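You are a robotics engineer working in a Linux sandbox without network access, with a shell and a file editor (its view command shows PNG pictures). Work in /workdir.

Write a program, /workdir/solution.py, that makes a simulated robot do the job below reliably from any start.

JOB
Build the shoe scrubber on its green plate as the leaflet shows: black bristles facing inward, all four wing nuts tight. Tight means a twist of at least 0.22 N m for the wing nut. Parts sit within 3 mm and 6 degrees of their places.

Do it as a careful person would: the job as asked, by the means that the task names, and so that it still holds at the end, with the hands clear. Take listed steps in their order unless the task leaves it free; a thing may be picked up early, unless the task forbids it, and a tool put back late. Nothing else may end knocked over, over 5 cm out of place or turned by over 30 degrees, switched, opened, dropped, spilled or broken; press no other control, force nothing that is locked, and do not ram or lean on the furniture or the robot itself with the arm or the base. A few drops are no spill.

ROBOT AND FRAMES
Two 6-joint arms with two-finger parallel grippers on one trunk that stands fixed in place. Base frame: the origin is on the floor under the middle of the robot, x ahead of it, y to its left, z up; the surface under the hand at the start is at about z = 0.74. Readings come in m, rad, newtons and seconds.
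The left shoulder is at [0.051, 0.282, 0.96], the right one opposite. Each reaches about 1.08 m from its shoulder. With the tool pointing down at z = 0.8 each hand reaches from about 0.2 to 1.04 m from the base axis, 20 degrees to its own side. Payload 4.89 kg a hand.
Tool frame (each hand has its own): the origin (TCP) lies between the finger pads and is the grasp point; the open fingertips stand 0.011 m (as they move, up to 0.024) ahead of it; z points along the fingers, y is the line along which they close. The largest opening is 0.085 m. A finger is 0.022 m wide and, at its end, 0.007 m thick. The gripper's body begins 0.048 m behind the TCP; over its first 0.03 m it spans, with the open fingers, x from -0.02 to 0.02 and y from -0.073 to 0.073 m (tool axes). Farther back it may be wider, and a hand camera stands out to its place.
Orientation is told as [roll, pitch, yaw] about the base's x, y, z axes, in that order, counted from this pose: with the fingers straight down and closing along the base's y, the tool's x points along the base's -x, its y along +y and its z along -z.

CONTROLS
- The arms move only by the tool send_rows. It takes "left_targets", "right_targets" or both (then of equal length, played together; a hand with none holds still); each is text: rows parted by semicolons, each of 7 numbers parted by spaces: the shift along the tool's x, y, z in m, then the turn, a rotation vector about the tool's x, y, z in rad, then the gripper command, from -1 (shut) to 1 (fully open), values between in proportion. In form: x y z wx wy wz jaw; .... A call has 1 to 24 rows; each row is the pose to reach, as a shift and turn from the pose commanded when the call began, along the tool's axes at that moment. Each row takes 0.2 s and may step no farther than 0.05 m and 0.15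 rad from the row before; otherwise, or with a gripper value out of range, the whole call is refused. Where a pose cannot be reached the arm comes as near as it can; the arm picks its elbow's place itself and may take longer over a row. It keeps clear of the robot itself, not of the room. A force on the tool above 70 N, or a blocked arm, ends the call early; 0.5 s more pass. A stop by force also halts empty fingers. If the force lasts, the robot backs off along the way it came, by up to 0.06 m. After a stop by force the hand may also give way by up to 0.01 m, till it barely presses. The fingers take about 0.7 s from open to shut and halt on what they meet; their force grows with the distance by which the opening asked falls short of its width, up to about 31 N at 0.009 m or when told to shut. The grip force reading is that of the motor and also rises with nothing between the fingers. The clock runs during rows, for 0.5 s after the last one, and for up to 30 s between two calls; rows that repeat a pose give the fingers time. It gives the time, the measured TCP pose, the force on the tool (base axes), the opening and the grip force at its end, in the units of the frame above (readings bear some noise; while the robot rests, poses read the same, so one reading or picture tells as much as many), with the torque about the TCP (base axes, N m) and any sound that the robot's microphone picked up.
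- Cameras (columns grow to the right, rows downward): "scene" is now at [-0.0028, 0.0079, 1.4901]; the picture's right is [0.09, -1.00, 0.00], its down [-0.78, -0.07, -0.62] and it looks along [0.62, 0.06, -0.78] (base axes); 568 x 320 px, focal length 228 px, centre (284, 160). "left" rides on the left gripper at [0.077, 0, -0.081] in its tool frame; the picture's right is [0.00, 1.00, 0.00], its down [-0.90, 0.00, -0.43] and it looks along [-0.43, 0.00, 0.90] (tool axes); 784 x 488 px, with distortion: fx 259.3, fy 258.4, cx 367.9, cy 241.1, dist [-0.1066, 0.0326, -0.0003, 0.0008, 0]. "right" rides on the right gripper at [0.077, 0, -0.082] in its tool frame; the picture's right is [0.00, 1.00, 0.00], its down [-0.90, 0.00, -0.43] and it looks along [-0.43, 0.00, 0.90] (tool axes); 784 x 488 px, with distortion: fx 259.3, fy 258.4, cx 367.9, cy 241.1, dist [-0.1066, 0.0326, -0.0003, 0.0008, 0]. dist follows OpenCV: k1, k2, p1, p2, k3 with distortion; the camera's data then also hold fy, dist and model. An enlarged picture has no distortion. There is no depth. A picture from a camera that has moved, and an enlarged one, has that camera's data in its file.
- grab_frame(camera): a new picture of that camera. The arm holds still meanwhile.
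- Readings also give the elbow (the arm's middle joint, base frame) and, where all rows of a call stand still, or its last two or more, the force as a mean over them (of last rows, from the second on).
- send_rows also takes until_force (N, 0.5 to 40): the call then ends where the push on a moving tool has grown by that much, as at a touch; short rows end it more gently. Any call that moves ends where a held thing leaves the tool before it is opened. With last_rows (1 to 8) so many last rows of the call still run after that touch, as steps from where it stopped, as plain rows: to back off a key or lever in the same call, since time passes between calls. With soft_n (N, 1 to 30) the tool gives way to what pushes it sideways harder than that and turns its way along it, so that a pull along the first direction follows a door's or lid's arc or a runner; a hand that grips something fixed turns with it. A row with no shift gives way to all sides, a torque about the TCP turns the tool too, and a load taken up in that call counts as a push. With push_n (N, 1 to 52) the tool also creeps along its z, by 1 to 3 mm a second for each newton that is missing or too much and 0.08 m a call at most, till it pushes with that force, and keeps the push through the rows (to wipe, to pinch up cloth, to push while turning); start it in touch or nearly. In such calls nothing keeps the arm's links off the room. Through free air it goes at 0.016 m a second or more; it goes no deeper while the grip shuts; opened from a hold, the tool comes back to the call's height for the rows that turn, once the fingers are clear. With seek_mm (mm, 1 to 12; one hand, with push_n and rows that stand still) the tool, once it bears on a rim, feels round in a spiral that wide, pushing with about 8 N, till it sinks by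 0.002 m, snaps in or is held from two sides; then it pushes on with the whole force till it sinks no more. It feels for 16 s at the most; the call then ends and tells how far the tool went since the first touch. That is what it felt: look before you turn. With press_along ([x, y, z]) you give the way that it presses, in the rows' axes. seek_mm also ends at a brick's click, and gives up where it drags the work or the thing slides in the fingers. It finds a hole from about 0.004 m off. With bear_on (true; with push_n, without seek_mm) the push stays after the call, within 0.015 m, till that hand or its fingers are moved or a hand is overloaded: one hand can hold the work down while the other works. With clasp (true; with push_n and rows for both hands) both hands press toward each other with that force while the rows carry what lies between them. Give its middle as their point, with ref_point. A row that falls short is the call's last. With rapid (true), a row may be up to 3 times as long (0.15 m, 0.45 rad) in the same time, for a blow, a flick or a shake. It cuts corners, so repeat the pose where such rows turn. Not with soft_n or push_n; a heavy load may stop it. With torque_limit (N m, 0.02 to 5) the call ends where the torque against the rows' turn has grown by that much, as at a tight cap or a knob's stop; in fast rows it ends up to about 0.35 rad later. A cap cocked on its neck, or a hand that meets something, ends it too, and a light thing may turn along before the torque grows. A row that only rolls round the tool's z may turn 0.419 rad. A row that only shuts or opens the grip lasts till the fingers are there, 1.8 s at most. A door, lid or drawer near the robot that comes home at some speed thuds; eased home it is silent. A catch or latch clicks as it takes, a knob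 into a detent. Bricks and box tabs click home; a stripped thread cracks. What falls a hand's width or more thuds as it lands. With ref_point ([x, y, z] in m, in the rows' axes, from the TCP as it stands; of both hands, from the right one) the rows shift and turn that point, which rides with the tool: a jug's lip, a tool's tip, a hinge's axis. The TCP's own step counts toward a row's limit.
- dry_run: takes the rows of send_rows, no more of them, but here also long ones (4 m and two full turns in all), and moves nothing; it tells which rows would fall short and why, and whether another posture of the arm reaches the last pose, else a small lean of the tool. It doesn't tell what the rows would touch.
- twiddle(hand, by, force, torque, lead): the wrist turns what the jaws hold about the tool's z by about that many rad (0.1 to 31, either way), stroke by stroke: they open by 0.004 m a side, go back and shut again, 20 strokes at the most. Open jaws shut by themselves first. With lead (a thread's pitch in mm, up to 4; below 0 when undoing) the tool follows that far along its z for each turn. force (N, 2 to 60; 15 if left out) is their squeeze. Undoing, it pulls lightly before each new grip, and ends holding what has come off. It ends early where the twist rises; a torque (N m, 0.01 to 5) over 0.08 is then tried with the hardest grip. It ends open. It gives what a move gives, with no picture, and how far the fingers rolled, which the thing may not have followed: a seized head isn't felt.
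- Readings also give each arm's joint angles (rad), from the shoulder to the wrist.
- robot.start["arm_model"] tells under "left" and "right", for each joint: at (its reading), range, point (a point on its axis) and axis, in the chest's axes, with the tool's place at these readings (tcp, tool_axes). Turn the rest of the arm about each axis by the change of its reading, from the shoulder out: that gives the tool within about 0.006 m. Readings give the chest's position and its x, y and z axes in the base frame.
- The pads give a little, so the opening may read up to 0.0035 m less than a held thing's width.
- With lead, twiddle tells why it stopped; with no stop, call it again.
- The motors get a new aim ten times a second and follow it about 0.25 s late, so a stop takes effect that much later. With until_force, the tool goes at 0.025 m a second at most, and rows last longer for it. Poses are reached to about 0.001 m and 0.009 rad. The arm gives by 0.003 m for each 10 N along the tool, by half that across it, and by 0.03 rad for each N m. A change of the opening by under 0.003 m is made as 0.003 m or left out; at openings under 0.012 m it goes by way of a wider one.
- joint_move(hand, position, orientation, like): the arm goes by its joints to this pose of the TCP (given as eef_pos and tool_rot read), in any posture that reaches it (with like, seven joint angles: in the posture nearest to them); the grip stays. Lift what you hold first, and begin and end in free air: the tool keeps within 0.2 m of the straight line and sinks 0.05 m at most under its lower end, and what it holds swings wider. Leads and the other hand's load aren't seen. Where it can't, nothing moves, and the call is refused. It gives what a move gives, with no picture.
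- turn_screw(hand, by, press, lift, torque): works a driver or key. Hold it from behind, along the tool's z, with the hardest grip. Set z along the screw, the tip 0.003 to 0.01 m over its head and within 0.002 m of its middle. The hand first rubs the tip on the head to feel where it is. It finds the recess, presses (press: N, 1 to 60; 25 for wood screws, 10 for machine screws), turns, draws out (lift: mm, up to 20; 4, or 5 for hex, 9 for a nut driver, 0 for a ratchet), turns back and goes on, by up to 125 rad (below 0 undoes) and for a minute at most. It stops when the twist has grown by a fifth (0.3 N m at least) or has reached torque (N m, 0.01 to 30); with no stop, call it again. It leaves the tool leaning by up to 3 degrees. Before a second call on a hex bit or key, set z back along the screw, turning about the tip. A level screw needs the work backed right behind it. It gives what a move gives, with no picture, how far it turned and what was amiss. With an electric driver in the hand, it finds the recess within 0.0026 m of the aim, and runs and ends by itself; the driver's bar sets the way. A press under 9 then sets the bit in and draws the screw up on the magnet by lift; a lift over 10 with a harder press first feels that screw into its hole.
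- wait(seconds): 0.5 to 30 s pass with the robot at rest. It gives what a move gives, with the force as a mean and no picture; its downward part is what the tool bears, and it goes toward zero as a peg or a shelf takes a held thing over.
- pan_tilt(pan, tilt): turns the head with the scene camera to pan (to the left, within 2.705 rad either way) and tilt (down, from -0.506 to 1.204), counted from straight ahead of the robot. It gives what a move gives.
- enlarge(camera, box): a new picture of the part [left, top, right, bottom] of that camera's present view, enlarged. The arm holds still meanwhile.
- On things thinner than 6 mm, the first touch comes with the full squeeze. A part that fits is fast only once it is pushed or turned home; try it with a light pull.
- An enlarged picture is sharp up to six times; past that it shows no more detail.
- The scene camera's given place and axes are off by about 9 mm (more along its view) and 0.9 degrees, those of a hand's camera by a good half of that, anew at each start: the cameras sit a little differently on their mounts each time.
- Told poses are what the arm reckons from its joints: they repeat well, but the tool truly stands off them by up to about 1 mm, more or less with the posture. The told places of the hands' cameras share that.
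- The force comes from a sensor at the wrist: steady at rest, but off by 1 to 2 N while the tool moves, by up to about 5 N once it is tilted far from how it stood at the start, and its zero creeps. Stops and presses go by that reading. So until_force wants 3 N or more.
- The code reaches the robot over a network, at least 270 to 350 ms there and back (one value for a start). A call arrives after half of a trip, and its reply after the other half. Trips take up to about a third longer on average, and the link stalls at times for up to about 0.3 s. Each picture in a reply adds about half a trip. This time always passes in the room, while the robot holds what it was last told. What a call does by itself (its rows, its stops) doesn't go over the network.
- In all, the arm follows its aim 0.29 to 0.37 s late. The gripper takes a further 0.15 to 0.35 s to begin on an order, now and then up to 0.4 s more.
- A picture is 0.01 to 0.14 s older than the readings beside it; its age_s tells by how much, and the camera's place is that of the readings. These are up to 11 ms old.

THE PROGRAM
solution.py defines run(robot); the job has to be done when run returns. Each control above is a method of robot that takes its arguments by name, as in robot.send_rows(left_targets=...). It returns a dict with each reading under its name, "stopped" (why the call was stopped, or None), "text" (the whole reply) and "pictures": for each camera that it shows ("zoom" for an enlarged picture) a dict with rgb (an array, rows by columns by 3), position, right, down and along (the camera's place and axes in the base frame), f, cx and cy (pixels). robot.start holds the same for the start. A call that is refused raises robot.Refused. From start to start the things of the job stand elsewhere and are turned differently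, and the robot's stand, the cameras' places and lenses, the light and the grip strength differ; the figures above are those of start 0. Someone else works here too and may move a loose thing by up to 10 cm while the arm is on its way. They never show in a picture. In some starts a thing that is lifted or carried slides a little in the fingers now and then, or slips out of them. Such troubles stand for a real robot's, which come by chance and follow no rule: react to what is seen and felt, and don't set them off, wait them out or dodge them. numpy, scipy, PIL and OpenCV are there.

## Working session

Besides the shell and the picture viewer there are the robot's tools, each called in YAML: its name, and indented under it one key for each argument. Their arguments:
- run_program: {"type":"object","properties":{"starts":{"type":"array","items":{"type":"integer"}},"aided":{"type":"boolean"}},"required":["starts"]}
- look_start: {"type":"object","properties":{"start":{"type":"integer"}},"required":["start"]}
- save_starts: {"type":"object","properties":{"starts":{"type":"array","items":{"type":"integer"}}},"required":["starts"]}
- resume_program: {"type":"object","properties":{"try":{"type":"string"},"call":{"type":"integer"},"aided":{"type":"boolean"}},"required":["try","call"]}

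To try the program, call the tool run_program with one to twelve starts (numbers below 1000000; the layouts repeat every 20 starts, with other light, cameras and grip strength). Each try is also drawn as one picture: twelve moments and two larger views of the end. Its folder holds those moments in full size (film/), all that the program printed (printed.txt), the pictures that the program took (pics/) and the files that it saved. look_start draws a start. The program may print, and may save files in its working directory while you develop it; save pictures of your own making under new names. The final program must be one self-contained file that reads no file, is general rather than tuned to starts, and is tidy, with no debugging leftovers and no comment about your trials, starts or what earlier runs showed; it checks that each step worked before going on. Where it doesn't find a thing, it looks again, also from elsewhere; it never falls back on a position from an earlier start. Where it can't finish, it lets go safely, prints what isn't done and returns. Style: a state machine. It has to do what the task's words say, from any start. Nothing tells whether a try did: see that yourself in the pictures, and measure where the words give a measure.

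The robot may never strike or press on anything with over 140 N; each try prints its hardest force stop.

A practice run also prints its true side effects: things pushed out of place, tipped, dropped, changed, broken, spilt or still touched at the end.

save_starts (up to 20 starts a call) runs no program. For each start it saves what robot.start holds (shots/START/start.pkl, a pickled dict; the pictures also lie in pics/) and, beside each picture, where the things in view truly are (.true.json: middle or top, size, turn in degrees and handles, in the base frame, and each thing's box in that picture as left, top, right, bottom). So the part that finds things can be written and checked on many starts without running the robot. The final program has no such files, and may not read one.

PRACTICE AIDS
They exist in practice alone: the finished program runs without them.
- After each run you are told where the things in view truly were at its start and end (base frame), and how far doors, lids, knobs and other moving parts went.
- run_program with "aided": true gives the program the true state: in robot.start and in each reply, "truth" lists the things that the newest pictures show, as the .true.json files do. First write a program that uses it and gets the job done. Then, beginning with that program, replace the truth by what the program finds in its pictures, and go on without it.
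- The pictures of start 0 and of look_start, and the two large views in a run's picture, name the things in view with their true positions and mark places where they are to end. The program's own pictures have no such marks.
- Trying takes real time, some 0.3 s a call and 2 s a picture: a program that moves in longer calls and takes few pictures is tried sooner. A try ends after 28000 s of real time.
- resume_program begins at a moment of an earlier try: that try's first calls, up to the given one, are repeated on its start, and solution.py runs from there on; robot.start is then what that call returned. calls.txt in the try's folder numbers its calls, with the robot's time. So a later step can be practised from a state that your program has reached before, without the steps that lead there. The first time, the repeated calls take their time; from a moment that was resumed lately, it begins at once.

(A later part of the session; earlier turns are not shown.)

```bash
cd /workdir; sed -n 270,520p dev/p5_job.py
```

```text
        thing.pose = shift((arm.pose - start)[:3, 3] * 0.9) @ thing.pose
        self.bench.mishaps.append((arm, start))      # should it still be stuck, it is pushed another way
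        arm.line(shift(0.04 * Z) @ arm.aim)
        return self.inspect

    def make_room(self):
        """Turns to the loose part that stands nearest in the way, so as to put it aside."""
        points = cKDTree(apply(self.thing.pose, self.thing.shape.edges[:, :3]))
        gaps = {thing: points.query(apply(thing.pose, thing.shape.edges[:, :3]))[0].min()
                for thing in self.loose if thing is not self.thing}
        if self.put_aside or self.spent or min(gaps.values(), default=np.inf) > 0.06:
            raise Trouble('there is no room to get at the %s' % self.thing.kind)
        self.thing = min(gaps, key=lambda thing: gaps[thing] + 0.02 * thing.failures)
        self.put_aside = True
        return self.inspect

    def pick(self):
        """Checks from just above that the part is still there, then takes it."""
        arm, thing, grip, bench = self.arm, self.thing, self.grip, self.bench
        self.picks += 1
        hold = grip.pose @ about(grip.point, self.lean * X)
        up = upward(thing.pose @ hold)
        above = shift(0.05 * up) @ thing.pose @ hold
        opening = bench.opening_for(thing.pose @ hold, grip.width + 0.02 * abs(self.lean), thing)
        wide = np.isfinite(bench.hand_price(above[None], FULL_OPENING, 0, None)[0])
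        arm.set_jaws(FULL_OPENING if wide else opening)
        bench.travel(arm, above)
        pose, quality = settle(thing.kind, thing.pose, [arm.shoot(thing.corners, 0.01)],
                               screens_of(self.others(thing)), (0.0015, 0.0015, 0.0004, 0.01, 0.01, 0.02))
        if quality < 0.45 or gap(pose, thing.pose)[0] > 0.004:
            raise Trouble('the %s has moved' % thing.kind)
        thing.pose, tool = pose, pose @ hold
        arm.set_jaws(opening)
        if arm.feel(shift(0.04 * up) @ tool, tool) and (arm.pose - tool)[2, 3] > 0.002:
            raise Trouble('the fingers met something on the way to the %s' % thing.kind)
        arm.take(thing, grip)
        bench.things.remove(thing)
        self.seat = self.seat_of(thing, PROUD[thing.kind])
        if self.seat and grip in GRIPS['wing nut']:
            return self.tighten
        if arm.feel(shift(0.015 * Z) @ arm.aim, force=12):
            raise Trouble('the %s does not come up' % thing.kind)
        return self.carry

    def carry(self):
        """Decides where the part in the hand goes."""
        arm, kind = self.arm, self.arm.held.kind
        _, state, self.goal = self.onward(arm, kind, arm.grip, arm.in_hand, self.outlets(arm, kind))
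        if not state:
            self.bench.shunned += self.bench.free_places(3)
            raise Trouble('there is no place for the %s' % kind)
        return state

    def release(self, arm):
        """Counts the part in the hand among the things on the table again."""
        arm.held.pose = arm.pose @ arm.in_hand
        self.bench.things.append(arm.held)
        arm.held = None

    def let_go(self, arm):
        """Opens the jaws as far as there is room and draws the hand up."""
        arm.set_jaws(self.bench.opening_for(arm.pose, arm.grip.width))
        self.release(arm)
        arm.line(shift(0.04 * upward(arm.pose)) @ arm.aim)

    def set_down(self):
        """Puts the part on the bare table, to be taken anew."""
        arm = self.arm
        self.bench.shunned.append(self.goal[:3, 3])
        self.bench.travel(arm, overhead(arm, self.goal @ inverse(arm.in_hand)))
        doubt = (0.008 if arm.measure_held() else 0.03) + 0.003 * arm.held.failures
        tool = self.goal @ inverse(arm.in_hand)
        arm.line(at_height(tool, arm.aim[2, 3] - 0.01))
        if not arm.touch_down() or (arm.pose - tool)[2, 3] > doubt or arm.width < NOTHING:
            raise Trouble('the %s did not meet the table' % arm.held.kind)
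        self.bench.shunned.pop()
        self.let_go(arm)
        return self.choose

    def hand_over(self):
        """The other hand takes a tipped part by its upright grip."""
        giver, thing, bench = self.arm, self.arm.held, self.bench
        taker = bench.other(giver)
        bench.travel(giver, self.goal @ inverse(giver.in_hand))
        giver.measure_held()
        thing.pose, outlets = giver.pose @ giver.in_hand, self.outlets(taker, thing.kind)
        approach = np.array([shift(-0.06 * Z), np.eye(4)])
        options = [(grip.price + bench.rate(taker, pose @ grip.pose @ approach, grip.width).max()
                    + self.onward(taker, thing.kind, grip, inverse(grip.pose), outlets)[0], grip, pose)
                   for grip in GRIPS[thing.kind] for pose in [thing.pose @ same for same in ALIKE[thing.kind]]
                   if np.linalg.norm(apply(pose @ grip.pose, grip.point) - apply(giver.pose, giver.grip.point)) > 0.07]
        price, grip, thing.pose = min(options, key=lambda option: option[0], default=(np.inf, None, thing.pose))
        if np.isinf(price):
            raise Trouble('the other hand cannot take the %s' % thing.kind)
        bench.travel(taker, thing.pose @ grip.pose @ approach[0], alone=False)
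        taker.set_jaws(FULL_OPENING)
        thing.pose, share = fit_widely(
            thing.shape, thing.pose, [taker.shoot(thing.corners, 0.01)], (0.0015,) * 3 + (0.02,) * 3,
            [(gripper_outline(round(giver.width / MM)), giver.pose)], grid(*[(-0.003, 0, 0.003)] * 3))
        if share < 0.4:
            raise Trouble('the other hand does not see the %s' % thing.kind)
        taker.set_jaws(grip.width + SLACKS[0])
        if taker.feel(thing.pose @ grip.pose @ shift(-0.04 * Z), thing.pose @ grip.pose):
            raise Trouble('the other hand met something')
        taker.take(thing, grip)
        giver.held, self.arm = None, taker
        giver.set_jaws(giver.grip.width + SLACKS[0])
        giver.line(giver.aim @ shift(-0.06 * Z))
        bench.park(giver)
        return self.carry

    # ------------------------------------------------------------ states: building in

    def sight(self, arm):
        """From just over the seat, measures the part in the hand and the plate with the same camera."""
        plate, goal = self.plate, self.goal
        inward = goal[:3, 1] * np.copysign(0.03, goal[:3, 1] @ (plate.pose - goal)[:3, 3])
        lookout = goal if arm.held.kind in SMALL else shift(inward) @ goal
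        self.bench.travel(arm, overhead(arm, lookout @ inverse(arm.in_hand)))
        if not arm.measure_held():
            raise Trouble('the %s is not made out in the hand' % arm.held.kind)
        wide, screens = arm.shoot(plate.corners), screens_of(self.built)
        pose, share = self.fit_plate(plate.pose, [wide], 0.0005)
        if share < 0.35:
            raise Trouble('the plate is not where it was')
        posts = apply(pose, MARKS)
        away = np.linalg.norm((posts - (goal if arm.held.kind in SMALL else wide.pose)[:3, 3])[:, :2], axis=1)
        post = posts[np.argmin(away + ~wide.sees(posts + 0.2 * MM * Z, screens))]
        pose, _ = fit(plate.shape, pose, [arm.shoot([post, post - 0.012 * Z], 0.008)],
                      (0.0007, 0.0007, 0.0001, 1e-5, 1e-5, 1e-5), screens=screens, reaches=(1, 0.7, 0.5, 0.3, 0.3))
        self.goal = pose @ inverse(plate.pose) @ goal
        self.move_plate(frame(pose[:3, :3], (*pose[:2, 3], TABLE)))

    def insert(self):
        """Lowers the part over its pins or studs, by feel; where it sticks, lifts it and tries a little aside."""
        arm, kind = self.arm, self.arm.held.kind
        self.seat = seat = min(self.open_seats, key=lambda seat: gap(self.plate.pose @ seat.pose, self.goal)[0])
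        for nudge in SEAT_NUDGES:
            self.sight(arm)
            tool = self.goal @ inverse(arm.in_hand) @ shift(nudge)
            if self.bench.ease(arm, tool[None])[0] < 0:
                break
            arm.line(overhead(arm, tool))
            below = shift(-0.004 * Z) @ tool
            touched = arm.feel(*(shift(0, 0, seat.drop + k * MM) @ tool for k in range(3, -5, -1)), below)
            if kind in SMALL and (arm.pose - tool)[2, 3] > seat.drop - 0.004:
                arm.seek()
                below = frame(below[:3, :3], (*arm.pose[:2, 3], below[2, 3]))
            if PROUD[kind] < (arm.pose - tool)[2, 3] < seat.drop - 0.004 and arm.width > NOTHING:
                touched = arm.feel(below, force=8)
            down = touched and (arm.pose - tool)[2, 3] < PROUD[kind]
            if down and kind == 'wing nut' and arm.width > NOTHING:
                return self.tighten
            if down and kind == 'red brush' and self.shortfall():
                return self.draw_near
            if down or arm.width < NOTHING or arm.feel(overhead(arm, arm.aim), force=10):
                self.let_go(arm)
                return self.verify
        raise Trouble('the %s does not go home' % kind)

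    def draw_near(self):
        """Draws the plate into reach by the brush that has just gone onto its pins."""
        arm, start = self.arm, self.arm.pose
        arm.feel(shift(-(self.shortfall() + 0.008) * X) @ arm.aim, force=40)      # the arm gives by about so much
        arm.send([arm.pose] * 2)
        self.move_plate(shift((arm.pose - start)[0, 3] * X) @ self.plate.pose)
        self.let_go(arm)
        return self.survey

    def tighten(self):
        """Runs the nut down by half turns of the wrist, then turns it in small steps till it is tight."""
        arm = self.arm
        floor = (self.plate.pose @ self.seat.pose @ inverse(arm.in_hand))[2, 3]
        axis, zero = arm.pose[:2, 3], arm.torque[2]
        self.release(arm)
        for _ in range(MOST_STROKES):
            if arm.spin > 0.5:
                height = max(floor, arm.pose[2, 3])
                arm.set_jaws(0.05)
                arm.roll(-PI, 0.4)
                arm.aim, zero = arm.pose, arm.torque[2]
                arm.send([frame(arm.aim[:3, :3], (*axis, height))] * 2, [0.05, 0])
                if not 0.012 < arm.width < 0.024:
                    raise Trouble('the jaws have lost the wing nut')
            start = arm.pose
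            stopped = arm.roll(PI / 2 - arm.spin, 0.25, push_n=4, torque_limit=0.15)
            axis = (start + arm.pose)[:2, 3] / 2
            for _ in range(10 if stopped else 0):
                arm.roll(0.08, 0.05)
                if arm.torque[2] - zero > TIGHT:
                    self.thing.pose = self.plate.pose @ self.seat.pose
                    arm.set_jaws(0.05)
                    arm.aim = arm.pose
                    arm.line(shift(0.04 * Z) @ arm.aim)
                    return self.verify
        raise Trouble('the wing nut does not come tight')

    def verify(self):
        """Checks in a picture that the part sits as the leaflet shows."""
        arm, thing, shots = self.arm, self.thing, []
        spins = ALL_TURNS[:12] if thing.kind == 'wing nut' else ALL_TURNS[:1]
        for yaw in (0.8, -0.8):
            if self.bench.view_from(arm, thing.middle, 0.19 + thing.shape.radius, turn(yaw * Z) @ DOWN, 0.4):
                shots.append(arm.shoot(thing.corners, 0.03))
            pose, quality = max((settle(thing.kind, thing.pose @ spin, shots, screens_of(self.others(thing)),
                                        (0.002, 0.002, 0.002, 0.03, 0.03, 0.1)) for spin in spins),
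                                key=lambda pair: pair[1])
            if quality > 0.45 and self.seat.takes(Thing(thing.kind, pose), self.plate.pose):
                thing.pose = pose
                self.build_in(thing, self.seat)
                return self.choose
        raise Trouble('the %s is not home' % thing.kind)

    # ------------------------------------------------------------ states: trouble and the end

    def recover(self):
        """Brings the hands clear by feel, puts aside what they hold, and has everything looked at anew."""
        if self.uncalibrated:
            return self.finish if self.spent else self.locate
        self.stale = self.put_aside = True
        self.bench.mishaps.append(self.bench.errand)
        if self.thing:
            self.thing.failures += 1
        for arm in sorted(self.arms, key=lambda arm: bool(arm.held)):
            arm.send([arm.aim] * 3)
            if arm.width < NOTHING:
                arm.held = None
            if not arm.held and gap(arm.pose, arm.park)[0] > 0.02:
                if arm.opening == 0:
                    arm.set_jaws(arm.width + SLACKS[-2])
                arm.feel(arm.aim @ shift(-0.03 * Z), force=10)
            if arm.feel(overhead(arm, arm.aim), force=12) and arm.held:
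                self.let_go(arm)
        return self.carry if self.arm and self.arm.held else self.choose

    def finish(self):
        """Lets go of anything still held, takes the hands away and tells how far the job has come."""
        for arm in self.arms:
            with suppress(Trouble, self.robot.Refused):
                if arm.held:
                    arm.touch_down()
                    self.let_go(arm)
                if self.bench:
                    self.bench.park(arm)
        missing = [seat.kind for seat in self.seats if not seat.thing]
        print('Not done: ' + ', '.join(missing) if missing else 'The shoe scrubber is built.')


def run(robot):
    Job(robot).run()
```

```bash
cd /workdir; cat dev/p1_shapes.py; cat dev/t36.py; cat dev/replay.py; cat dev/nutstats.py
```

```text
"""Builds the shoe scrubber: red brushes, scraper bars, sleeves, side brushes, wing nuts.

Poses are 4 x 4 matrices in the base frame, lengths are metres (shapes are drawn in mm).
"""
from contextlib import suppress
from functools import cached_property, lru_cache
from itertools import product

import cv2
import numpy as np
from scipy.optimize import least_squares
from scipy.spatial import cKDTree
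from scipy.spatial.transform import Rotation

MM = 0.001
PI = np.pi
X, Y, Z = np.eye(3)
TABLE = 0.74


class Trouble(Exception):
    """A step did not go as planned; the state machine decides what to do about it."""


# ---------------------------------------------------------------- poses

def frame(rotation=np.eye(3), place=(0, 0, 0)):
    pose = np.eye(4)
    pose[:3, :3], pose[:3, 3] = rotation, place
    return pose


def shift(*place):
    return frame(place=np.ravel(place))


def turn(vector):
    return frame(Rotation.from_rotvec(vector).as_matrix())


def apply(pose, points):
    return np.asarray(points) @ pose[:3, :3].T + pose[:3, 3]


def inverse(pose):
    return np.linalg.inv(pose)


def twist(pose):
    """Shift and rotation vector of a pose, as six numbers."""
    return np.r_[pose[:3, 3], Rotation.from_matrix(pose[:3, :3]).as_rotvec()]


def untwist(six):
    return shift(six[:3]) @ turn(six[3:])


def gap(a, b):
    """Distance and angle between two poses."""
    six = twist(inverse(a) @ b)
    return np.linalg.norm(six[:3]), np.linalg.norm(six[3:])


def about(point, vector):
    """A turn about an axis through the point."""
    return shift(point) @ turn(vector) @ shift(-np.asarray(point))


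def unit(v):
    return v / np.maximum(np.linalg.norm(v, axis=-1, keepdims=True), 1e-12)


def grid(*axes):
    return np.stack(np.meshgrid(*axes, indexing='ij'), -1).reshape(-1, len(axes))


DOWN = frame(np.diag([-1.0, 1.0, -1.0]))


# ---------------------------------------------------------------- shapes

class Prism:
    """A convex outline (mm, anticlockwise) drawn out from z0 to z1."""

    def __init__(self, outline, z0, z1, colour=None, pose=np.eye(4), smooth=False, sharpness=1.0):
        self.outline = np.array(outline, float) * MM
        self.z0, self.z1, self.pose = z0 * MM, z1 * MM, pose
        self.colour, self.smooth, self.sharpness = colour, smooth, sharpness
        count = len(self.outline)
        low, high = (np.c_[self.outline, np.full(count, z)] for z in (self.z0, self.z1))
        self.low, self.high = apply(pose, low), apply(pose, high)
        sides = np.cross(unit(np.roll(low, -1, 0) - low), Z)
        self.normals = np.vstack([sides, -Z, Z]) @ pose[:3, :3].T
        self.offsets = np.sum(self.normals * np.vstack([self.low, self.low[0], self.high[0]]), 1)

    def edges(self, step):
        """Rows of point, tangent, both faces' normals, smooth flag and weight."""
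        rows, count = [], len(self.outline)
        for i in range(count):
            j = (i + 1) % count
            for a, b, face, smooth in ((self.low[i], self.low[j], count, False),
                                       (self.high[i], self.high[j], count + 1, False),
                                       (self.low[j], self.high[j], j, self.smooth)):
                n = max(1, round(np.linalg.norm(b - a) / step))
                for k in range(n):
                    rows.append(np.r_[a + (b - a) * (k + 0.5) / n, unit(b - a), self.normals[i],
                                      self.normals[face], smooth, self.sharpness])
        return np.array(rows)

    def faces(self, step):
        """Rows of point and normal, spread over the surface."""
        rows, count = [], len(self.outline)

        def spread(a, b):
            n = max(1, round(np.max(np.abs(b - a)) / step))
            return a + np.multiply.outer((np.arange(n) + 0.5) / n, b - a)
        for i in range(count):
            for p in spread(self.outline[i], self.outline[(i + 1) % count]):
                rows += [np.r_[apply(self.pose, np.r_[p, z]), self.normals[i]]
                         for z in spread(self.z0, self.z1)]
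        for p in grid(*map(spread, self.outline.min(0), self.outline.max(0))):
            for z, face in ((self.z0, count), (self.z1, count + 1)):
                point = apply(self.pose, np.r_[p, z])
                if np.all(self.normals @ point - self.offsets < 1e-6):
                    rows.append(np.r_[point, self.normals[face]])
        return np.array(rows)

    def span(self, origins, ways, shrink=0.0):
        """Where the lines origin + t * way enter and leave the prism."""
        rate = ways @ self.normals.T
        rate = np.where(np.abs(rate) < 1e-9, 1e-9, rate)
        t = (self.offsets - shrink - origins @ self.normals.T) / rate
        return np.where(rate < 0, t, -np.inf).max(1), np.where(rate > 0, t, np.inf).min(1)


def box(x0, x1, y0, y1, z0, z1, colour=None, **more):
    return Prism([(x0, y0), (x1, y0), (x1, y1), (x0, y1)], z0, z1, colour, **more)


def rod(x, y, radius, z0, z1, colour=None, sides=24, **more):
    angles = np.arange(sides) * 2 * PI / sides
    radius = radius * 2 / (1 + np.cos(PI / sides))
    outline = np.c_[x + radius * np.cos(angles), y + radius * np.sin(angles)]
    return Prism(outline, z0, z1, colour, smooth=True, **more)


def ring(x, y, z, radius, facing=1, weight=1.0, count=20):
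    """Edge rows of a circle (mm) that lies in a face, such as a hole's rim."""
    angles = (np.arange(count) + 0.5) * 2 * PI / count
    out = np.c_[np.cos(angles), np.sin(angles), np.zeros(count)]
    tail = np.tile(np.r_[facing * Z, facing * Z, 0, weight], (count, 1))
    return np.c_[(np.array([x, y, z]) + radius * out) * MM, np.cross(Z, out), tail]


class Shape:
    """A rigid thing made of prisms, with sample points on its edges and faces."""

    def __init__(self, prisms, rings=(), step=4 * MM):
        self.prisms = prisms
        self.corners = np.vstack([np.vstack([p.low, p.high]) for p in prisms])
        self.middle = (self.corners.min(0) + self.corners.max(0)) / 2
        self.radius = np.linalg.norm(self.corners - self.middle, axis=1).max()
        edges = np.vstack([p.edges(step) for p in prisms])
        a, b, c = (self.contains(edges[:, :3] + 0.1 * MM * (i * edges[:, 6:9] + j * edges[:, 9:12]))
                   for i, j in ((1, 1), (1, -1), (-1, 1)))
        self.edges = np.vstack([edges[(a == (b | c)) & ~(b & c) | (edges[:, 12] > 0)], *rings])
        faces = [p.faces(1.5 * step) for p in prisms]
        self.faces = np.vstack(faces)
        self.colours = np.concatenate([[p.colour] * len(f) for p, f in zip(prisms, faces)])

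    def contains(self, points, margin=0.0):
        return np.any([np.all(points @ p.normals.T - p.offsets < margin, 1) for p in self.prisms], 0)

    def hides(self, points, eye):
        """Which points this shape hides from the eye (all in the shape's frame)."""
        hidden = np.zeros(len(points), bool)
        ways = unit(eye - points)
        near = np.linalg.norm(np.cross(self.middle - points, ways), axis=1) < self.radius
        if near.any():
            points, ways = points[near], ways[near]
            reach = np.linalg.norm(eye - points, axis=1)
            for prism in self.prisms:
                enter, leave = prism.span(points, ways, 0.15 * MM)
                hidden[near] |= (enter < leave) & (leave > 0) & (enter < reach)
        return hidden


UPRIGHT = turn(X * PI / 2)      # makes a prism's outline stand in the x-z plane
ACROSS = frame(np.array([Y, Z, X]).T)      # the same for the y-z plane
STUDS = [(x, y) for x in (-93, 93) for y in (-83, 83)]
PINS = [(x, y) for x in (0, -50, 50) for y in (-83, 83)]
PLATE_TOP, PIN_TOP, COLLAR_TOP, STUD_TOP = 10, 17, 18, 98
WING = [(6.3, 3.0), (11.5, 4.5), (19.2, 12.3), (19.2, 18.5), (17, 21.4), (11.5, 20.7), (6.3, 11.5)]


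def plate_outline():
    arc = np.linspace(0, PI / 2, 5)
    return [(sx * 110 + 10 * np.cos(a + k * PI / 2), sy * 98 + 10 * np.sin(a + k * PI / 2))
            for k, (sx, sy) in enumerate(((1, 1), (-1, 1), (-1, -1), (1, -1))) for a in arc]


SHAPES = {
    'plate': Shape(
        [Prism(plate_outline(), 0, PLATE_TOP, 'green', smooth=True, sharpness=0.3)]
        + [rod(x, y, 11, PLATE_TOP, COLLAR_TOP, 'green', 16, sharpness=0.3) for x, y in STUDS]
        + [rod(x, y, 4, COLLAR_TOP, STUD_TOP - 2.5, 'steel', 16, sharpness=0.6) for x, y in STUDS]
        + [rod(x, y, 4, PLATE_TOP, PIN_TOP - 2, 'steel', 12, sharpness=0.1) for x, y in PINS],
        [ring(x, y, STUD_TOP, 3) for x, y in STUDS] + [ring(x, y, PIN_TOP, 2.8) for x, y in PINS],
        step=8 * MM),
    'tray': Shape(
        [box(-140, 140, -125, 125, 0, 9, 'board')]
        + [rod(-110, y, 3.5, 9, 21, 'board', 8, sharpness=0.1) for y in (-93, -31, 31, 93)], step=8 * MM),
    'red brush': Shape(
        [box(-71, 71, -16, 16, 0, 20, 'wood', sharpness=0.6), box(-96, -71, -16, 16, 0, 7, 'wood'),
         box(71, 96, -16, 16, 0, 7, 'wood'), box(-66, 66, -13, 13, 20, 40, 'red', sharpness=0.05)],
        [ring(x, 0, z, 4.5, facing) for x in (-83, 83) for z, facing in ((7, 1), (0, -1))]),
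    'scraper bar': Shape(
        [box(-106, 106, -10, 10, 0, 4, 'steel'), box(-45, 45, -2, 2, 4, 34, 'steel')],
        [ring(x, 0, z, 4.6, facing) for x in (-93, 93) for z, facing in ((4, 1), (0, -1))]),
    'sleeve': Shape(
        [rod(0, 0, 9.4, 0, 30, 'black', 32)],
        [ring(0, 0, z, 4.6, facing, 0.7) for z, facing in ((30, 1), (0, -1))], step=2 * MM),
    'side brush': Shape(
        [box(-100, 100, -13, 13, 0, 30, 'wood'), box(-65, 65, 13, 40, 4, 26, 'black', sharpness=0.05)],
        [ring(x, 0, z, 4.6, facing) for x in (-83, 83) for z, facing in ((30, 1), (0, -1))]),
    'wing nut': Shape(
        [rod(0, 0, 7.7, 0, 11.5, 'brass', 32)]
        + [Prism(WING, -1.7, 1.7, 'brass', turn(Z * a) @ UPRIGHT) for a in (0, PI)],
        [ring(0, 0, z, 4.6, facing, 0.5) for z, facing in ((11.5, 1), (0, -1))], step=1.5 * MM),
}


def fingertip(width):
    """How far the fingertips stand ahead of the TCP at this opening."""
    return np.sqrt(0.0575 ** 2 - (width / 2 - 0.0055) ** 2) - 0.033


@lru_cache(maxsize=None)
def gripper(opening):
    """Prisms of the fingers and of the rest of the hand at this opening (whole mm)."""
    half, tip = opening / 2, fingertip(opening * MM) / MM
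    pad = [(-11, tip - 37.5), (11, tip - 37.5), (11, tip - 3), (8, tip), (-8, tip), (-11, tip - 3)]
    elbow = (66 + half / 10, -60 - 0.7 * half)
    link = [(half, tip - 39), (min(half, 10), -75), (elbow[0], elbow[1] - 8), elbow,
            (half + 33, tip - 43), (half + 14, tip - 37)]
    link = cv2.convexHull(np.float32(link))[:, 0]
    fingers, hand = [], []
    for side in (np.eye(4), turn(Z * PI)):
        fingers.append(Prism(pad, -half - 7, -half, pose=side @ UPRIGHT))
        fingers.append(box(-7, 7, half + 7, half + 14, tip - 38, tip - 6, pose=side))
        hand.append(Prism(link, -17, 17, pose=side @ ACROSS))
    camera = [(65, -93), (75, -115), (100, -103), (90, -81)]
    hand += [box(-20, 20, -36, 36, -100, -47), rod(0, 0, 39, -200, -99, sides=12),
             box(-54, -30, -15, 15, -119, -81), Prism(camera, -14, 14, pose=UPRIGHT)]
    return fingers, hand


@lru_cache(maxsize=None)
def gripper_outline(opening):
    """The part of the hand that stands in its own camera's picture."""
    fingers, hand = gripper(opening)
    return Shape(fingers + hand[:3], step=0.1)
from replay import *
Z=M.Z
R=Run('027_start77')
for n in (635,775,837,900):
    job=R.job(n,'recover'); t=job.thing; b=job.bench; g=job.grip
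    b.mishaps=b.mishaps[:-1]
    G=M.SPARE_GRIPS['wing nut']
    print(n,'nut', r(t.middle), 'up in nut', r(t.pose[2,:3],1,3), 'low', r(t.corners[:,2].min()-M.TABLE), 'axis', r(t.pose[:3,2],1,2), 'grip', G.index(g)-216, r(g.point), g.price)
    for arm in job.arms:
        for k,g in enumerate(G):
            for same in M.HALF_TURNS:
                tool=t.pose@same@g.pose
                if -0.87<tool[2,2]<-0.55 and abs(tool[2,1])<0.1 and arm is job.arm and (tool[:3,2]@t.pose[:3,2])<0:
                    f,bd=M.hand_points(round(g.width*1000+5),round(g.width*1000))
                    e=b.ease(arm,tool[None])[0]
                    if e>0: print('   ',arm.name,k,r(g.point),'z',r(tool[:3,2],1,2),'finger low',r(M.apply(tool,f)[:,2].min()-M.TABLE),'body',r(M.apply(tool,bd)[:,2].min()-M.TABLE),'rate',b.rate(arm,tool[None],g.width,t).round(1))
    break
"""Offline access to the pictures and pickles of a dev run."""
import glob, json, pickle, os, re, numpy as np, cv2, data
PARTS = 'p1_shapes p2_vision p2b_find p3_arm p4_plan p4b_bench p5_job'.split()
M = data.module(*PARTS)
SHARED = list(M.SHAPES.values()) + [g for d in (M.GRIPS, M.SPARE_GRIPS) for v in d.values() for g in v]
class In(pickle.Unpickler):
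    def persistent_load(s, k): return None if k in ('robot', 'none') else getattr(M, k) if isinstance(k, str) else SHARED[k]
class Run:
    def __init__(s, name):
        s.dir = '/workdir/runs/' + name
        calls = [l.split() for l in open(s.dir + '/calls.txt')]
        nums = [int(c[0]) for c in calls if c[3] in ('enlarge', 'grab_frame')]
        files = [f for f in sorted(glob.glob(s.dir + '/pics/*.png'), key=lambda f: int(os.path.basename(f).split('_')[0])) if not os.path.basename(f).startswith('000')]
        s.pics = dict(zip(nums[-len(files):], files))
        s.pickles = {int(os.path.basename(f).split('_')[1]): f for f in sorted(glob.glob(s.dir + '/s_*.pkl'))}
    def tagged(s, tag): return [int(os.path.basename(f).split('_')[1]) for f in sorted(glob.glob(s.dir + '/o_*_%s.jpg' % tag))]
    def job(s, n, name=None):
        f = s.pickles[max(k for k, f in s.pickles.items() if k <= n and (name is None or name in f))]
        job = In(open(f, 'rb')).load()
        if job.bench: job.bench.mapped = None, None
        return job
    def shot(s, n, arm, width=None):
        p = json.load(open(s.pics[n][:-3] + 'json')); p['rgb'] = cv2.imread(s.pics[n])[..., ::-1]
        shot = M.Shot(p, arm.camera)
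        shot.told = M.shift(-getattr(arm, 'stray', np.zeros(3))) @ shot.told
        shot.tool = arm.camera.bias @ shot.told @ M.inverse(arm.mount)
        if width is not None: shot.screens = [(M.gripper_outline(round(width * 1000)), shot.tool)]
        return shot
r = lambda v, k=1000, n=1: np.round(np.asarray(v) * k, n).tolist()
import sys,re,glob,collections
T=collections.defaultdict(list)
for f in sorted(sum((glob.glob('/workdir/runs/%s*/log.txt' % a) for a in sys.argv[1:]), [])):
    blocks=re.split(r'\n(?=[a-z_]+ #)', open(f).read())
    for i,b in enumerate(blocks):
        if b.startswith('pick') and 'wing nut' in b and 'spare' in blocks[i-1] and 'jaws 0' in b:
            z=eval(re.findall(r'tool z (\[.*?\])',blocks[i-1])[-1]); o=re.findall(r'jaws (\S+) ',b); tilt=re.findall(r'true tilt (\d+)',b)[-1]
            w=re.findall(r'jaws 0 (\S+)',b)[0]; op=o[o.index('0')-1]
            slip='left the tool' in ''.join(blocks[i+1:i+3])
            T[(op[-1], 'tilt'+tilt, round(z[2],1))].append(w+'s'*slip)
for k in sorted(T): print(k, len(T[k]), ' '.join(T[k]))
```

```bash
cd /workdir; grep -n "NUT_ROLLS\|RESTS\|def resting" -A3 dev/p2b_find.py dev/p2_vision.py | head -120; cd dev; python nutstats.py 023 026 027
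```

```text
dev/p2b_find.py:36:NUT_ROLLS = (0.307, -0.307)
dev/p2b_find.py:37:RESTS = {
dev/p2b_find.py-38-    'red brush': [turn(a * PI / 2 * X) for a in range(4)],
dev/p2b_find.py-39-    'side brush': [turn(a * PI / 2 * X) for a in range(4)],
dev/p2b_find.py-40-    'scraper bar': [turn(a * X) for a in (0, 1.83, -1.83)],
--
dev/p2b_find.py:42:    'wing nut': [np.eye(4), *(turn(PI / 2 * X) @ turn(a * Z) for a in (*NUT_ROLLS, 0)), turn(2.15 * X), turn(PI * X)],
dev/p2b_find.py-43-}
dev/p2b_find.py-44-TELLTALES = {'side brush': 'black', 'red brush': 'red', 'wing nut': 'brass', 'sleeve': 'black', 'scraper bar': 'steel'}
dev/p2b_find.py-45-SMALL = ('sleeve', 'wing nut')
--
dev/p2b_find.py:48:def resting(kind, rotation, place, level):
dev/p2b_find.py-49-    """The pose of a thing, turned so, that touches a level with its middle over the place."""
dev/p2b_find.py-50-    shape = SHAPES[kind]
dev/p2b_find.py-51-    pose = rotation @ shift(-shape.middle)
--
dev/p2b_find.py:61:    for rest in RESTS[kind]:
dev/p2b_find.py-62-        for up in (rest[2, :3], rest[2, :3] * (1, -1, 1)):
dev/p2b_find.py-63-            if up @ pose[2, :3] > np.cos(0.035 if kind == 'scraper bar' else 0.06):
dev/p2b_find.py-64-                return pose @ about(middle, np.cross(up, pose[2, :3]))
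--
dev/p2b_find.py:150:             for k, rest in enumerate(RESTS[kind]) for yaw in (yaws[:1] if (kind, k) == ('sleeve', 0) else yaws)]
dev/p2b_find.py-151-    tries = [settle(kind, pose, shots, screens) for score, pose in search(shape, poses, shifts, best, 4) if score > 0.2]
dev/p2b_find.py-152-    return max(tries, key=lambda pair: pair[1], default=(None, 0))
dev/p2b_find.py-153-
('6', 'tilt120', -1.0) 14 38.7 38.9 39.1 38.8 38.9 38.8 38.8 38.8 38.7 38.8 38.9 38.9 38.9 38.9
('6', 'tilt90', -1.0) 7 38.8 38.7 38.9 38.9 38.9 38.9 38.9
('6', 'tilt90', -0.9) 2 38.9 38.9
('6', 'tilt90', -0.8) 10 39.2 38.6 38.7 39.2 38.8 38.9 38.6 38.7 38.9 38.7
('6', 'tilt90', -0.7) 38 38.8 38.8 38.8 38.8 38.9 38.9 38.6 38.6 38.7 38.9 38.9 38.8 38.7 38.7 38.8 38.8 38.8 38.7 38.7 38.9 38.9 38.8 38.6 38.6 38.8 39.1 38.8 38.7 38.9 38.9 38.9 38.7 38.8 38.8 38.9 38.7 38.9 38.9
('6', 'tilt90', -0.6) 12 38.8 38.9s 38.7 38.8 38.8 38.7 38.8 38.7 38.7 38.9 38.9 38.9
('9', 'tilt90', -1.0) 15 4.0 24.4 24.8 0.0 4.0 0.0 16.0 0.0 4.3 0.0 0.0 0.0 14.8 24.8 24.1
('9', 'tilt90', -0.8) 42 38.3 38.3 38.1 38.1 38.3 38.3 38.3 38.1 38.1 38.3 38.1 38.3 38.3 38.1 38.1 38.1 38.3 38.1 38.1 38.1 38.1 38.1 38.1 38.1 38.1 38.1 38.1 38.1 38.3 38.3 38.3 38.1 38.3 38.3 38.1 38.1 38.1 38.1 38.1 38.1 38.3 38.1
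('9', 'tilt90', -0.7) 24 38.4 38.0 38.0s 38.5 38.3 38.1s 38.1 38.0 38.1 38.0 38.0 38.4 38.4 38.5 38.0 38.0 38.0 38.0 38.0 38.1 38.3 38.1 38.1 38.0
('9', 'tilt90', -0.6) 11 38.3 38.2 38.4s 38.0 38.4 37.8 38.3 38.0 38.4 38.1 38.0
```

```bash
cd /workdir; grep -n "wing nut\|^[a-z_]*: " runs/027_start77/log.txt | cut -c1-260 | sed -n 1,140p
```

```text
27:    wing nut at [483.0, -145.0, 747.0] tilt 90 err [-0.6, 0.1, -0.6] true tilt 90
28:    wing nut at [441.0, -76.0, 748.0] tilt 90 err [-0.9, 0.2, -0.3] true tilt 90
29:    wing nut at [536.0, -98.0, 757.0] tilt 90 err [-0.2, -0.5, -0.2] true tilt 90
30:    wing nut at [468.0, -31.0, 748.0] tilt 90 err [-0.9, -0.5, -0.5] true tilt 90
88:    wing nut at [483.0, -145.0, 748.0] tilt 90 err [-0.9, 0.1, -0.3] true tilt 90
89:    wing nut at [441.0, -76.0, 747.0] tilt 90 err [-1.1, 0.4, -0.8] true tilt 90
90:    wing nut at [536.0, -99.0, 757.0] tilt 90 err [-0.5, -0.7, -0.4] true tilt 90
91:    wing nut at [468.0, -30.0, 747.0] tilt 90 err [-1.0, -0.3, -0.5] true tilt 90
371:  plan wing nut [483.0, -145.0, 748.0] price 91.1 right spare tool z [-0.08, 0.02, -1.0] lean 0
372:  plan wing nut [441.0, -76.0, 747.0] price 31.3 right spare tool z [-0.48, 0.52, -0.71] lean 0
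373:  plan wing nut [536.0, -99.0, 757.0] price 32.4 right spare tool z [0.03, -0.71, -0.71] lean 0
374:  plan wing nut [468.0, -30.0, 747.0] price 92.6 left spare tool z [-0.02, -0.08, -1.0] lean 0
378:  examine wing nut q 0.97 moved 1.1 at [441.0, -76.0, 748.0] tilt 90 err [-1.2, -0.2, 0.1] true tilt 90
379:  plan wing nut [441.0, -76.0, 748.0] price 30.9 right spare tool z [-0.48, 0.52, -0.71] lean 0
383:  settle wing nut q 0.98 moved [0.3, -0.3, 0.0] at [441.0, -76.0, 748.0] tilt 90 err [-0.8, -0.4, 0.1] true tilt 90
394:  plan wing nut [351.0, 49.0, 751.0] price 5.5 left  tool z [-0.0, -0.0, -1.0] lean 0
398:  examine wing nut q 0.93 moved 2.4 at [350.0, 51.0, 751.0] tilt 0 err [-1.1, 0.0, -0.4] true tilt 0
399:  plan wing nut [350.0, 51.0, 751.0] price 5.5 left  tool z [-0.0, 0.0, -1.0] lean 0
403:  settle wing nut q 0.93 moved [-0.3, -0.2, 0.0] at [350.0, 51.0, 751.0] tilt 0 err [-1.4, -0.2, -0.3] true tilt 0
467:  settle wing nut q 0.97 moved [-0.8, -0.1, 0.5] at [704.0, 248.0, 833.0] tilt 0 err [-1.3, -0.5, 0.2] true tilt 0
468:  settle wing nut q 0.98 moved [-0.7, -0.1, 0.4] at [704.0, 247.0, 833.0] tilt 0 err [-1.1, -0.5, 0.1] true tilt 0
470:  plan wing nut [483.0, -145.0, 748.0] price 91.1 right spare tool z [-0.08, 0.02, -1.0] lean 0
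471:  plan wing nut [536.0, -99.0, 757.0] price 32.4 right spare tool z [0.03, -0.71, -0.71] lean 0
472:  plan wing nut [468.0, -30.0, 747.0] price 92.6 left spare tool z [-0.02, -0.08, -1.0] lean 0
477:  examine wing nut q 0.99 moved 2.8 at [538.0, -99.0, 757.0] tilt 90 err [-0.8, -1.0, -0.2] true tilt 90
478:  plan wing nut [538.0, -99.0, 757.0] price 33.9 right spare tool z [0.03, -0.71, -0.71] lean 0
482:  settle wing nut q 0.98 moved [0.3, 0.6, 0.0] at [538.0, -98.0, 757.0] tilt 90 err [-0.5, -0.4, -0.2] true tilt 90
491:  TROUBLE the wing nut did not meet the table
519:    wing nut at [704.0, 248.0, 833.0] tilt 0 err [-0.6, -0.1, -0.3] true tilt 0
520:    wing nut at [483.0, -145.0, 748.0] tilt 90 err [-0.6, 0.1, -0.1] true tilt 90
521:    wing nut at [468.0, -31.0, 748.0] tilt 90 err [-0.9, -0.7, -0.4] true tilt 90
522:    wing nut at [371.0, 110.0, 751.0] tilt 0 err [-0.8, 0.1, -0.3] true tilt 0
524:  plan wing nut [483.0, -145.0, 748.0] price 98.0 right spare tool z [0.25, -0.06, -0.97] lean 0
525:  plan wing nut [468.0, -31.0, 748.0] price 96.7 right spare tool z [0.03, 0.08, -1.0] lean 0
526:  plan wing nut [371.0, 110.0, 751.0] price 5.6 left  tool z [0.0, 0.0, -1.0] lean 0
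530:  examine wing nut q 0.91 moved 0.5 at [371.0, 110.0, 751.0] tilt 0 err [-1.2, 0.3, -0.2] true tilt 0
531:  plan wing nut [371.0, 110.0, 751.0] price 5.6 left  tool z [-0.0, -0.0, -1.0] lean 0
535:  settle wing nut q 0.92 moved [-0.0, -0.2, 0.0] at [371.0, 110.0, 751.0] tilt 0 err [-1.2, 0.1, -0.2] true tilt 0
576:  settle wing nut q 0.96 moved [-0.2, -0.5, 0.7] at [704.0, 62.0, 833.0] tilt 0 err [-1.0, -0.5, 0.4] true tilt 0
577:  settle wing nut q 0.77 moved [-0.1, -0.5, 0.5] at [704.0, 61.0, 833.0] tilt 1 err [-0.8, -0.6, 0.2] true tilt 0
579:  plan wing nut [483.0, -145.0, 748.0] price 94.1 right spare tool z [-0.08, 0.02, -1.0] lean 0
580:  plan wing nut [468.0, -31.0, 748.0] price 92.5 left spare tool z [-0.03, -0.08, -1.0] lean 0
584:  examine wing nut q 0.97 moved 0.8 at [468.0, -30.0, 748.0] tilt 86 err [-1.0, -0.3, -0.3] true tilt 90
585:  plan wing nut [468.0, -30.0, 748.0] price 92.9 left spare tool z [-0.03, -0.01, -1.0] lean 0
589:  settle wing nut q 0.98 moved [-0.3, -0.3, 0.0] at [468.0, -31.0, 748.0] tilt 86 err [-1.3, -0.6, -0.3] true tilt 90
600:  plan wing nut [371.0, 48.0, 748.0] price 31.6 left spare tool z [0.57, 0.0, -0.82] lean 0
605:  examine wing nut q 0.99 moved 2.4 at [371.0, 46.0, 748.0] tilt 90 err [-1.0, 0.1, -0.1] true tilt 90
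606:  plan wing nut [371.0, 46.0, 748.0] price 81.5 left spare tool z [-0.09, -0.0, -1.0] lean 0
610:  settle wing nut q 0.99 moved [-0.1, -0.2, 0.0] at [371.0, 46.0, 748.0] tilt 90 err [-1.1, -0.1, -0.0] true tilt 90
616:  TROUBLE the jaws did not shut on the wing nut as they should
640:    wing nut at [705.0, 62.0, 833.0] tilt 0 err [-0.5, -0.3, -0.3] true tilt 0
641:    wing nut at [705.0, 248.0, 833.0] tilt 0 err [-0.4, -0.3, -0.3] true tilt 0
642:    wing nut at [484.0, -145.0, 747.0] tilt 90 err [-0.4, 0.2, -1.1] true tilt 90
643:    wing nut at [394.0, 52.0, 751.0] tilt 0 err [-0.2, -0.2, 0.1] true tilt 0
645:  plan wing nut [484.0, -145.0, 747.0] price 99.3 right spare tool z [-0.08, 0.02, -1.0] lean 0
646:  plan wing nut [394.0, 52.0, 751.0] price 5.7 right  tool z [-0.0, -0.0, -1.0] lean 0
650:  examine wing nut q 0.81 moved 0.4 at [394.0, 52.0, 751.0] tilt 0 err [-0.4, -0.2, -0.2] true tilt 0
651:  plan wing nut [394.0, 52.0, 751.0] price 5.8 right  tool z [-0.0, 0.0, -1.0] lean 0
655:  settle wing nut q 0.89 moved [-0.2, 0.0, 0.0] at [393.0, 52.0, 751.0] tilt 0 err [-0.6, -0.1, -0.2] true tilt 0
697:  settle wing nut q 0.97 moved [-0.4, -0.9, 0.8] at [538.0, 61.0, 834.0] tilt 1 err [-1.0, -1.1, 0.5] true tilt 0
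698:  settle wing nut q 0.63 moved [-0.4, -0.5, 0.2] at [538.0, 61.0, 833.0] tilt 0 err [-0.9, -0.7, -0.1] true tilt 0
700:  plan wing nut [484.0, -145.0, 747.0] price 94.5 right spare tool z [-0.08, 0.02, -1.0] lean 0
704:  examine wing nut q 0.98 moved 1.4 at [483.0, -145.0, 748.0] tilt 90 err [-0.8, -0.0, 0.2] true tilt 90
705:  plan wing nut [483.0, -145.0, 748.0] price 93.9 right spare tool z [0.25, -0.06, -0.97] lean 0
709:  settle wing nut q 0.99 moved [-0.1, -0.1, -0.0] at [483.0, -145.0, 748.0] tilt 90 err [-0.9, -0.1, 0.2] true tilt 90
720:  plan wing nut [371.0, 49.0, 748.0] price 31.5 left spare tool z [0.58, 0.0, -0.82] lean 0
724:  examine wing nut q 0.99 moved 3.3 at [371.0, 52.0, 747.0] tilt 90 err [-0.2, -0.3, -0.6] true tilt 90
725:  plan wing nut [371.0, 52.0, 747.0] price 73.9 left spare tool z [-0.09, -0.0, -1.0] lean 0
729:  settle wing nut q 0.98 moved [0.0, 0.2, 0.1] at [371.0, 52.0, 747.0] tilt 90 err [-0.2, -0.2, -0.5] true tilt 90
735:  TROUBLE the jaws did not shut on the wing nut as they should
760:    wing nut at [705.0, 62.0, 833.0] tilt 0 err [-0.3, -0.1, -0.3] true tilt 0
761:    wing nut at [539.0, 62.0, 833.0] tilt 0 err [-0.3, -0.4, -0.3] true tilt 0
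762:    wing nut at [704.0, 248.0, 833.0] tilt 0 err [-0.6, -0.1, -0.3] true tilt 0
763:    wing nut at [417.0, 59.0, 747.0] tilt 123 err [-0.8, -0.3, 0.1] true tilt 120
765:  plan wing nut [417.0, 59.0, 747.0] price 94.3 left spare tool z [0.03, 0.01, -1.0] lean 0
769:  examine wing nut q 0.97 moved 0.7 at [417.0, 59.0, 747.0] tilt 123 err [-1.3, -0.0, 0.5] true tilt 120
770:  plan wing nut [417.0, 59.0, 747.0] price 94.0 left spare tool z [0.03, 0.01, -1.0] lean 0
774:  settle wing nut q 0.98 moved [0.2, 0.2, 0.0] at [417.0, 59.0, 748.0] tilt 123 err [-1.0, 0.2, 0.5] true tilt 120
785:  plan wing nut [372.0, 168.0, 749.0] price 38.3 left spare tool z [0.57, -0.0, -0.82] lean 0
790:  examine wing nut q 0.99 moved 2.9 at [372.0, 171.0, 748.0] tilt 90 err [-0.5, 0.1, -0.4] true tilt 90
791:  plan wing nut [372.0, 171.0, 748.0] price 77.9 left spare tool z [-0.09, 0.0, -1.0] lean 0
795:  settle wing nut q 0.98 moved [-0.2, 0.1, 0.1] at [371.0, 171.0, 748.0] tilt 90 err [-0.6, 0.2, -0.3] true tilt 90
800:  TROUBLE the jaws did not shut on the wing nut as they should
824:    wing nut at [705.0, 62.0, 833.0] tilt 0 err [-0.3, -0.1, -0.3] true tilt 0
825:    wing nut at [539.0, 62.0, 833.0] tilt 0 err [-0.3, -0.4, -0.3] true tilt 0
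826:    wing nut at [704.0, 248.0, 833.0] tilt 0 err [-0.6, -0.1, -0.3] true tilt 0
827:    wing nut at [414.0, 187.0, 747.0] tilt 123 err [-0.7, 0.3, -0.2] true tilt 120
829:  plan wing nut [414.0, 187.0, 747.0] price 98.8 left spare tool z [0.03, 0.01, -1.0] lean 0
833:  examine wing nut q 0.97 moved 1.1 at [414.0, 187.0, 748.0] tilt 123 err [-1.2, 0.1, 0.8] true tilt 120
834:  plan wing nut [414.0, 187.0, 748.0] price 98.2 left spare tool z [0.03, 0.01, -1.0] lean 0
838:  settle wing nut q 0.97 moved [0.4, 0.1, 0.0] at [414.0, 187.0, 748.0] tilt 123 err [-0.8, 0.2, 0.8] true tilt 120
849:  plan wing nut [372.0, 109.0, 749.0] price 38.8 right spare tool z [0.57, -0.0, -0.82] lean 0
853:  examine wing nut q 0.99 moved 2.7 at [372.0, 111.0, 748.0] tilt 90 err [-0.3, -0.1, -0.2] true tilt 90
854:  plan wing nut [372.0, 111.0, 748.0] price 81.6 right spare tool z [-0.09, 0.0, -1.0] lean 0
858:  settle wing nut q 0.98 moved [-0.1, 0.0, 0.0] at [372.0, 111.0, 748.0] tilt 90 err [-0.4, -0.1, -0.1] true tilt 90
863:  TROUBLE the jaws did not shut on the wing nut as they should
888:    wing nut at [705.0, 62.0, 833.0] tilt 0 err [-0.4, -0.0, -0.3] true tilt 0
889:    wing nut at [539.0, 62.0, 833.0] tilt 0 err [-0.4, -0.3, -0.3] true tilt 0
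890:    wing nut at [704.0, 248.0, 833.0] tilt 0 err [-0.7, -0.0, -0.3] true tilt 0
891:    wing nut at [418.0, 123.0, 746.0] tilt 120 err [-0.2, -0.6, -0.9] true tilt 120
893:  plan wing nut [418.0, 123.0, 746.0] price inf
897:  examine wing nut q 0.97 moved 2.0 at [417.0, 123.0, 748.0] tilt 123 err [-0.8, -0.7, 0.6] true tilt 120
898:  plan wing nut [417.0, 123.0, 748.0] price 101.9 left spare tool z [0.03, 0.02, -1.0] lean 0
902:  settle wing nut q 0.98 moved [0.3, -0.1, 0.1] at [417.0, 123.0, 748.0] tilt 123 err [-0.5, -0.7, 0.7] true tilt 120
913:  plan wing nut [371.0, 108.0, 749.0] price 42.9 right spare tool z [0.57, 0.0, -0.82] lean 0
917:  examine wing nut q 0.99 moved 2.8 at [371.0, 110.0, 748.0] tilt 90 err [-0.6, -0.6, -0.2] true tilt 90
918:  plan wing nut [371.0, 110.0, 748.0] price 87.0 left spare tool z [-0.57, -0.01, -0.82] lean 0
922:  settle wing nut q 0.98 moved [0.3, 0.6, 0.0] at [372.0, 111.0, 748.0] tilt 90 err [-0.4, -0.1, -0.2] true tilt 90
933:  plan wing nut [371.0, 108.0, 749.0] price 86.5 left spare tool z [-0.57, -0.01, -0.82] lean 0
938:  examine wing nut q 0.99 moved 1.1 at [371.0, 108.0, 748.0] tilt 90 err [-0.5, 0.1, -0.5] true tilt 90
939:  plan wing nut [371.0, 108.0, 748.0] price 87.2 left spare tool z [-0.57, 0.0, -0.82] lean 0
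943:  settle wing nut q 0.98 moved [-0.1, 0.2, 0.0] at [370.0, 108.0, 748.0] tilt 90 err [-0.6, 0.2, -0.5] true tilt 90
954:  plan wing nut [371.0, 109.0, 749.0] price 86.5 left spare tool z [-0.57, -0.0, -0.82] lean 0
959:  examine wing nut q 0.99 moved 1.0 at [370.0, 109.0, 748.0] tilt 90 err [-0.6, -0.4, -0.2] true tilt 90
960:  plan wing nut [370.0, 109.0, 748.0] price 87.0 left spare tool z [-0.57, 0.0, -0.82] lean 0
964:  settle wing nut q 0.98 moved [0.0, 0.1, 0.0] at [370.0, 109.0, 748.0] tilt 90 err [-0.5, -0.3, -0.2] true tilt 90
975:  plan wing nut [371.0, 108.0, 748.0] price 86.9 left spare tool z [-0.57, -0.0, -0.82] lean 0
980:  examine wing nut q 0.99 moved 0.7 at [371.0, 108.0, 748.0] tilt 90 err [-0.1, 0.4, -0.3] true tilt 90
981:  plan wing nut [371.0, 108.0, 748.0] price 87.1 left spare tool z [-0.57, -0.01, -0.82] lean 0
985:  settle wing nut q 0.98 moved [0.1, 0.2, 0.0] at [371.0, 109.0, 748.0] tilt 90 err [-0.0, 0.5, -0.3] true tilt 90
996:  plan wing nut [372.0, 108.0, 748.0] price 87.0 left spare tool z [-0.57, -0.0, -0.82] lean 0
1001:  examine wing nut q 0.99 moved 0.5 at [371.0, 109.0, 748.0] tilt 90 err [-0.7, 0.5, -0.4] true tilt 90
1002:  plan wing nut [371.0, 109.0, 748.0] price 87.2 left spare tool z [-0.57, 0.0, -0.82] lean 0
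1006:  settle wing nut q 0.98 moved [0.2, -0.0, 0.0] at [372.0, 108.0, 748.0] tilt 90 err [-0.5, 0.5, -0.4] true tilt 90
1017:  plan wing nut [371.0, 108.0, 748.0] price 86.8 left spare tool z [-0.57, -0.0, -0.82] lean 0
1022:  examine wing nut q 0.99 moved 0.7 at [371.0, 108.0, 748.0] tilt 90 err [-0.0, 0.2, -0.3] true tilt 90
1023:  plan wing nut [371.0, 108.0, 748.0] price 87.1 left spare tool z [-0.57, 0.01, -0.82] lean 0
1027:  settle wing nut q 0.98 moved [0.3, 0.2, 0.0] at [371.0, 108.0, 748.0] tilt 90 err [0.3, 0.4, -0.3] true tilt 90
1038:  plan wing nut [371.0, 108.0, 748.0] price 86.9 left spare tool z [-0.57, 0.0, -0.82] lean 0
1043:  examine wing nut q 0.99 moved 0.8 at [371.0, 108.0, 748.0] tilt 90 err [-0.3, -0.1, -0.3] true tilt 90
1044:  plan wing nut [371.0, 108.0, 748.0] price 87.1 left spare tool z [-0.57, 0.01, -0.82] lean 0
1048:  settle wing nut q 0.98 moved [0.2, 0.0, 0.0] at [371.0, 108.0, 748.0] tilt 90 err [-0.1, -0.1, -0.3] true tilt 90
1059:  plan wing nut [372.0, 108.0, 748.0] price 86.9 left spare tool z [-0.57, -0.0, -0.82] lean 0
1064:  examine wing nut q 0.99 moved 0.7 at [371.0, 109.0, 748.0] tilt 90 err [-0.9, 0.6, -0.4] true tilt 90
1065:  plan wing nut [371.0, 109.0, 748.0] price 87.2 left spare tool z [-0.57, 0.01, -0.82] lean 0
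1069:  settle wing nut q 0.98 moved [0.3, 0.1, 0.0] at [371.0, 109.0, 748.0] tilt 90 err [-0.6, 0.6, -0.4] true tilt 90
1080:  plan wing nut [371.0, 108.0, 748.0] price 87.1 left spare tool z [-0.57, -0.0, -0.82] lean 0
1085:  examine wing nut q 0.99 moved 0.6 at [371.0, 108.0, 747.0] tilt 90 err [-0.1, 0.3, -0.7] true tilt 90
1086:  plan wing nut [371.0, 108.0, 747.0] price 87.6 left spare tool z [-0.71, 0.01, -0.71] lean 0
1090:  settle wing nut q 0.97 moved [-0.2, 0.1, 0.0] at [371.0, 108.0, 747.0] tilt 90 err [-0.3, 0.4, -0.7] true tilt 90
```

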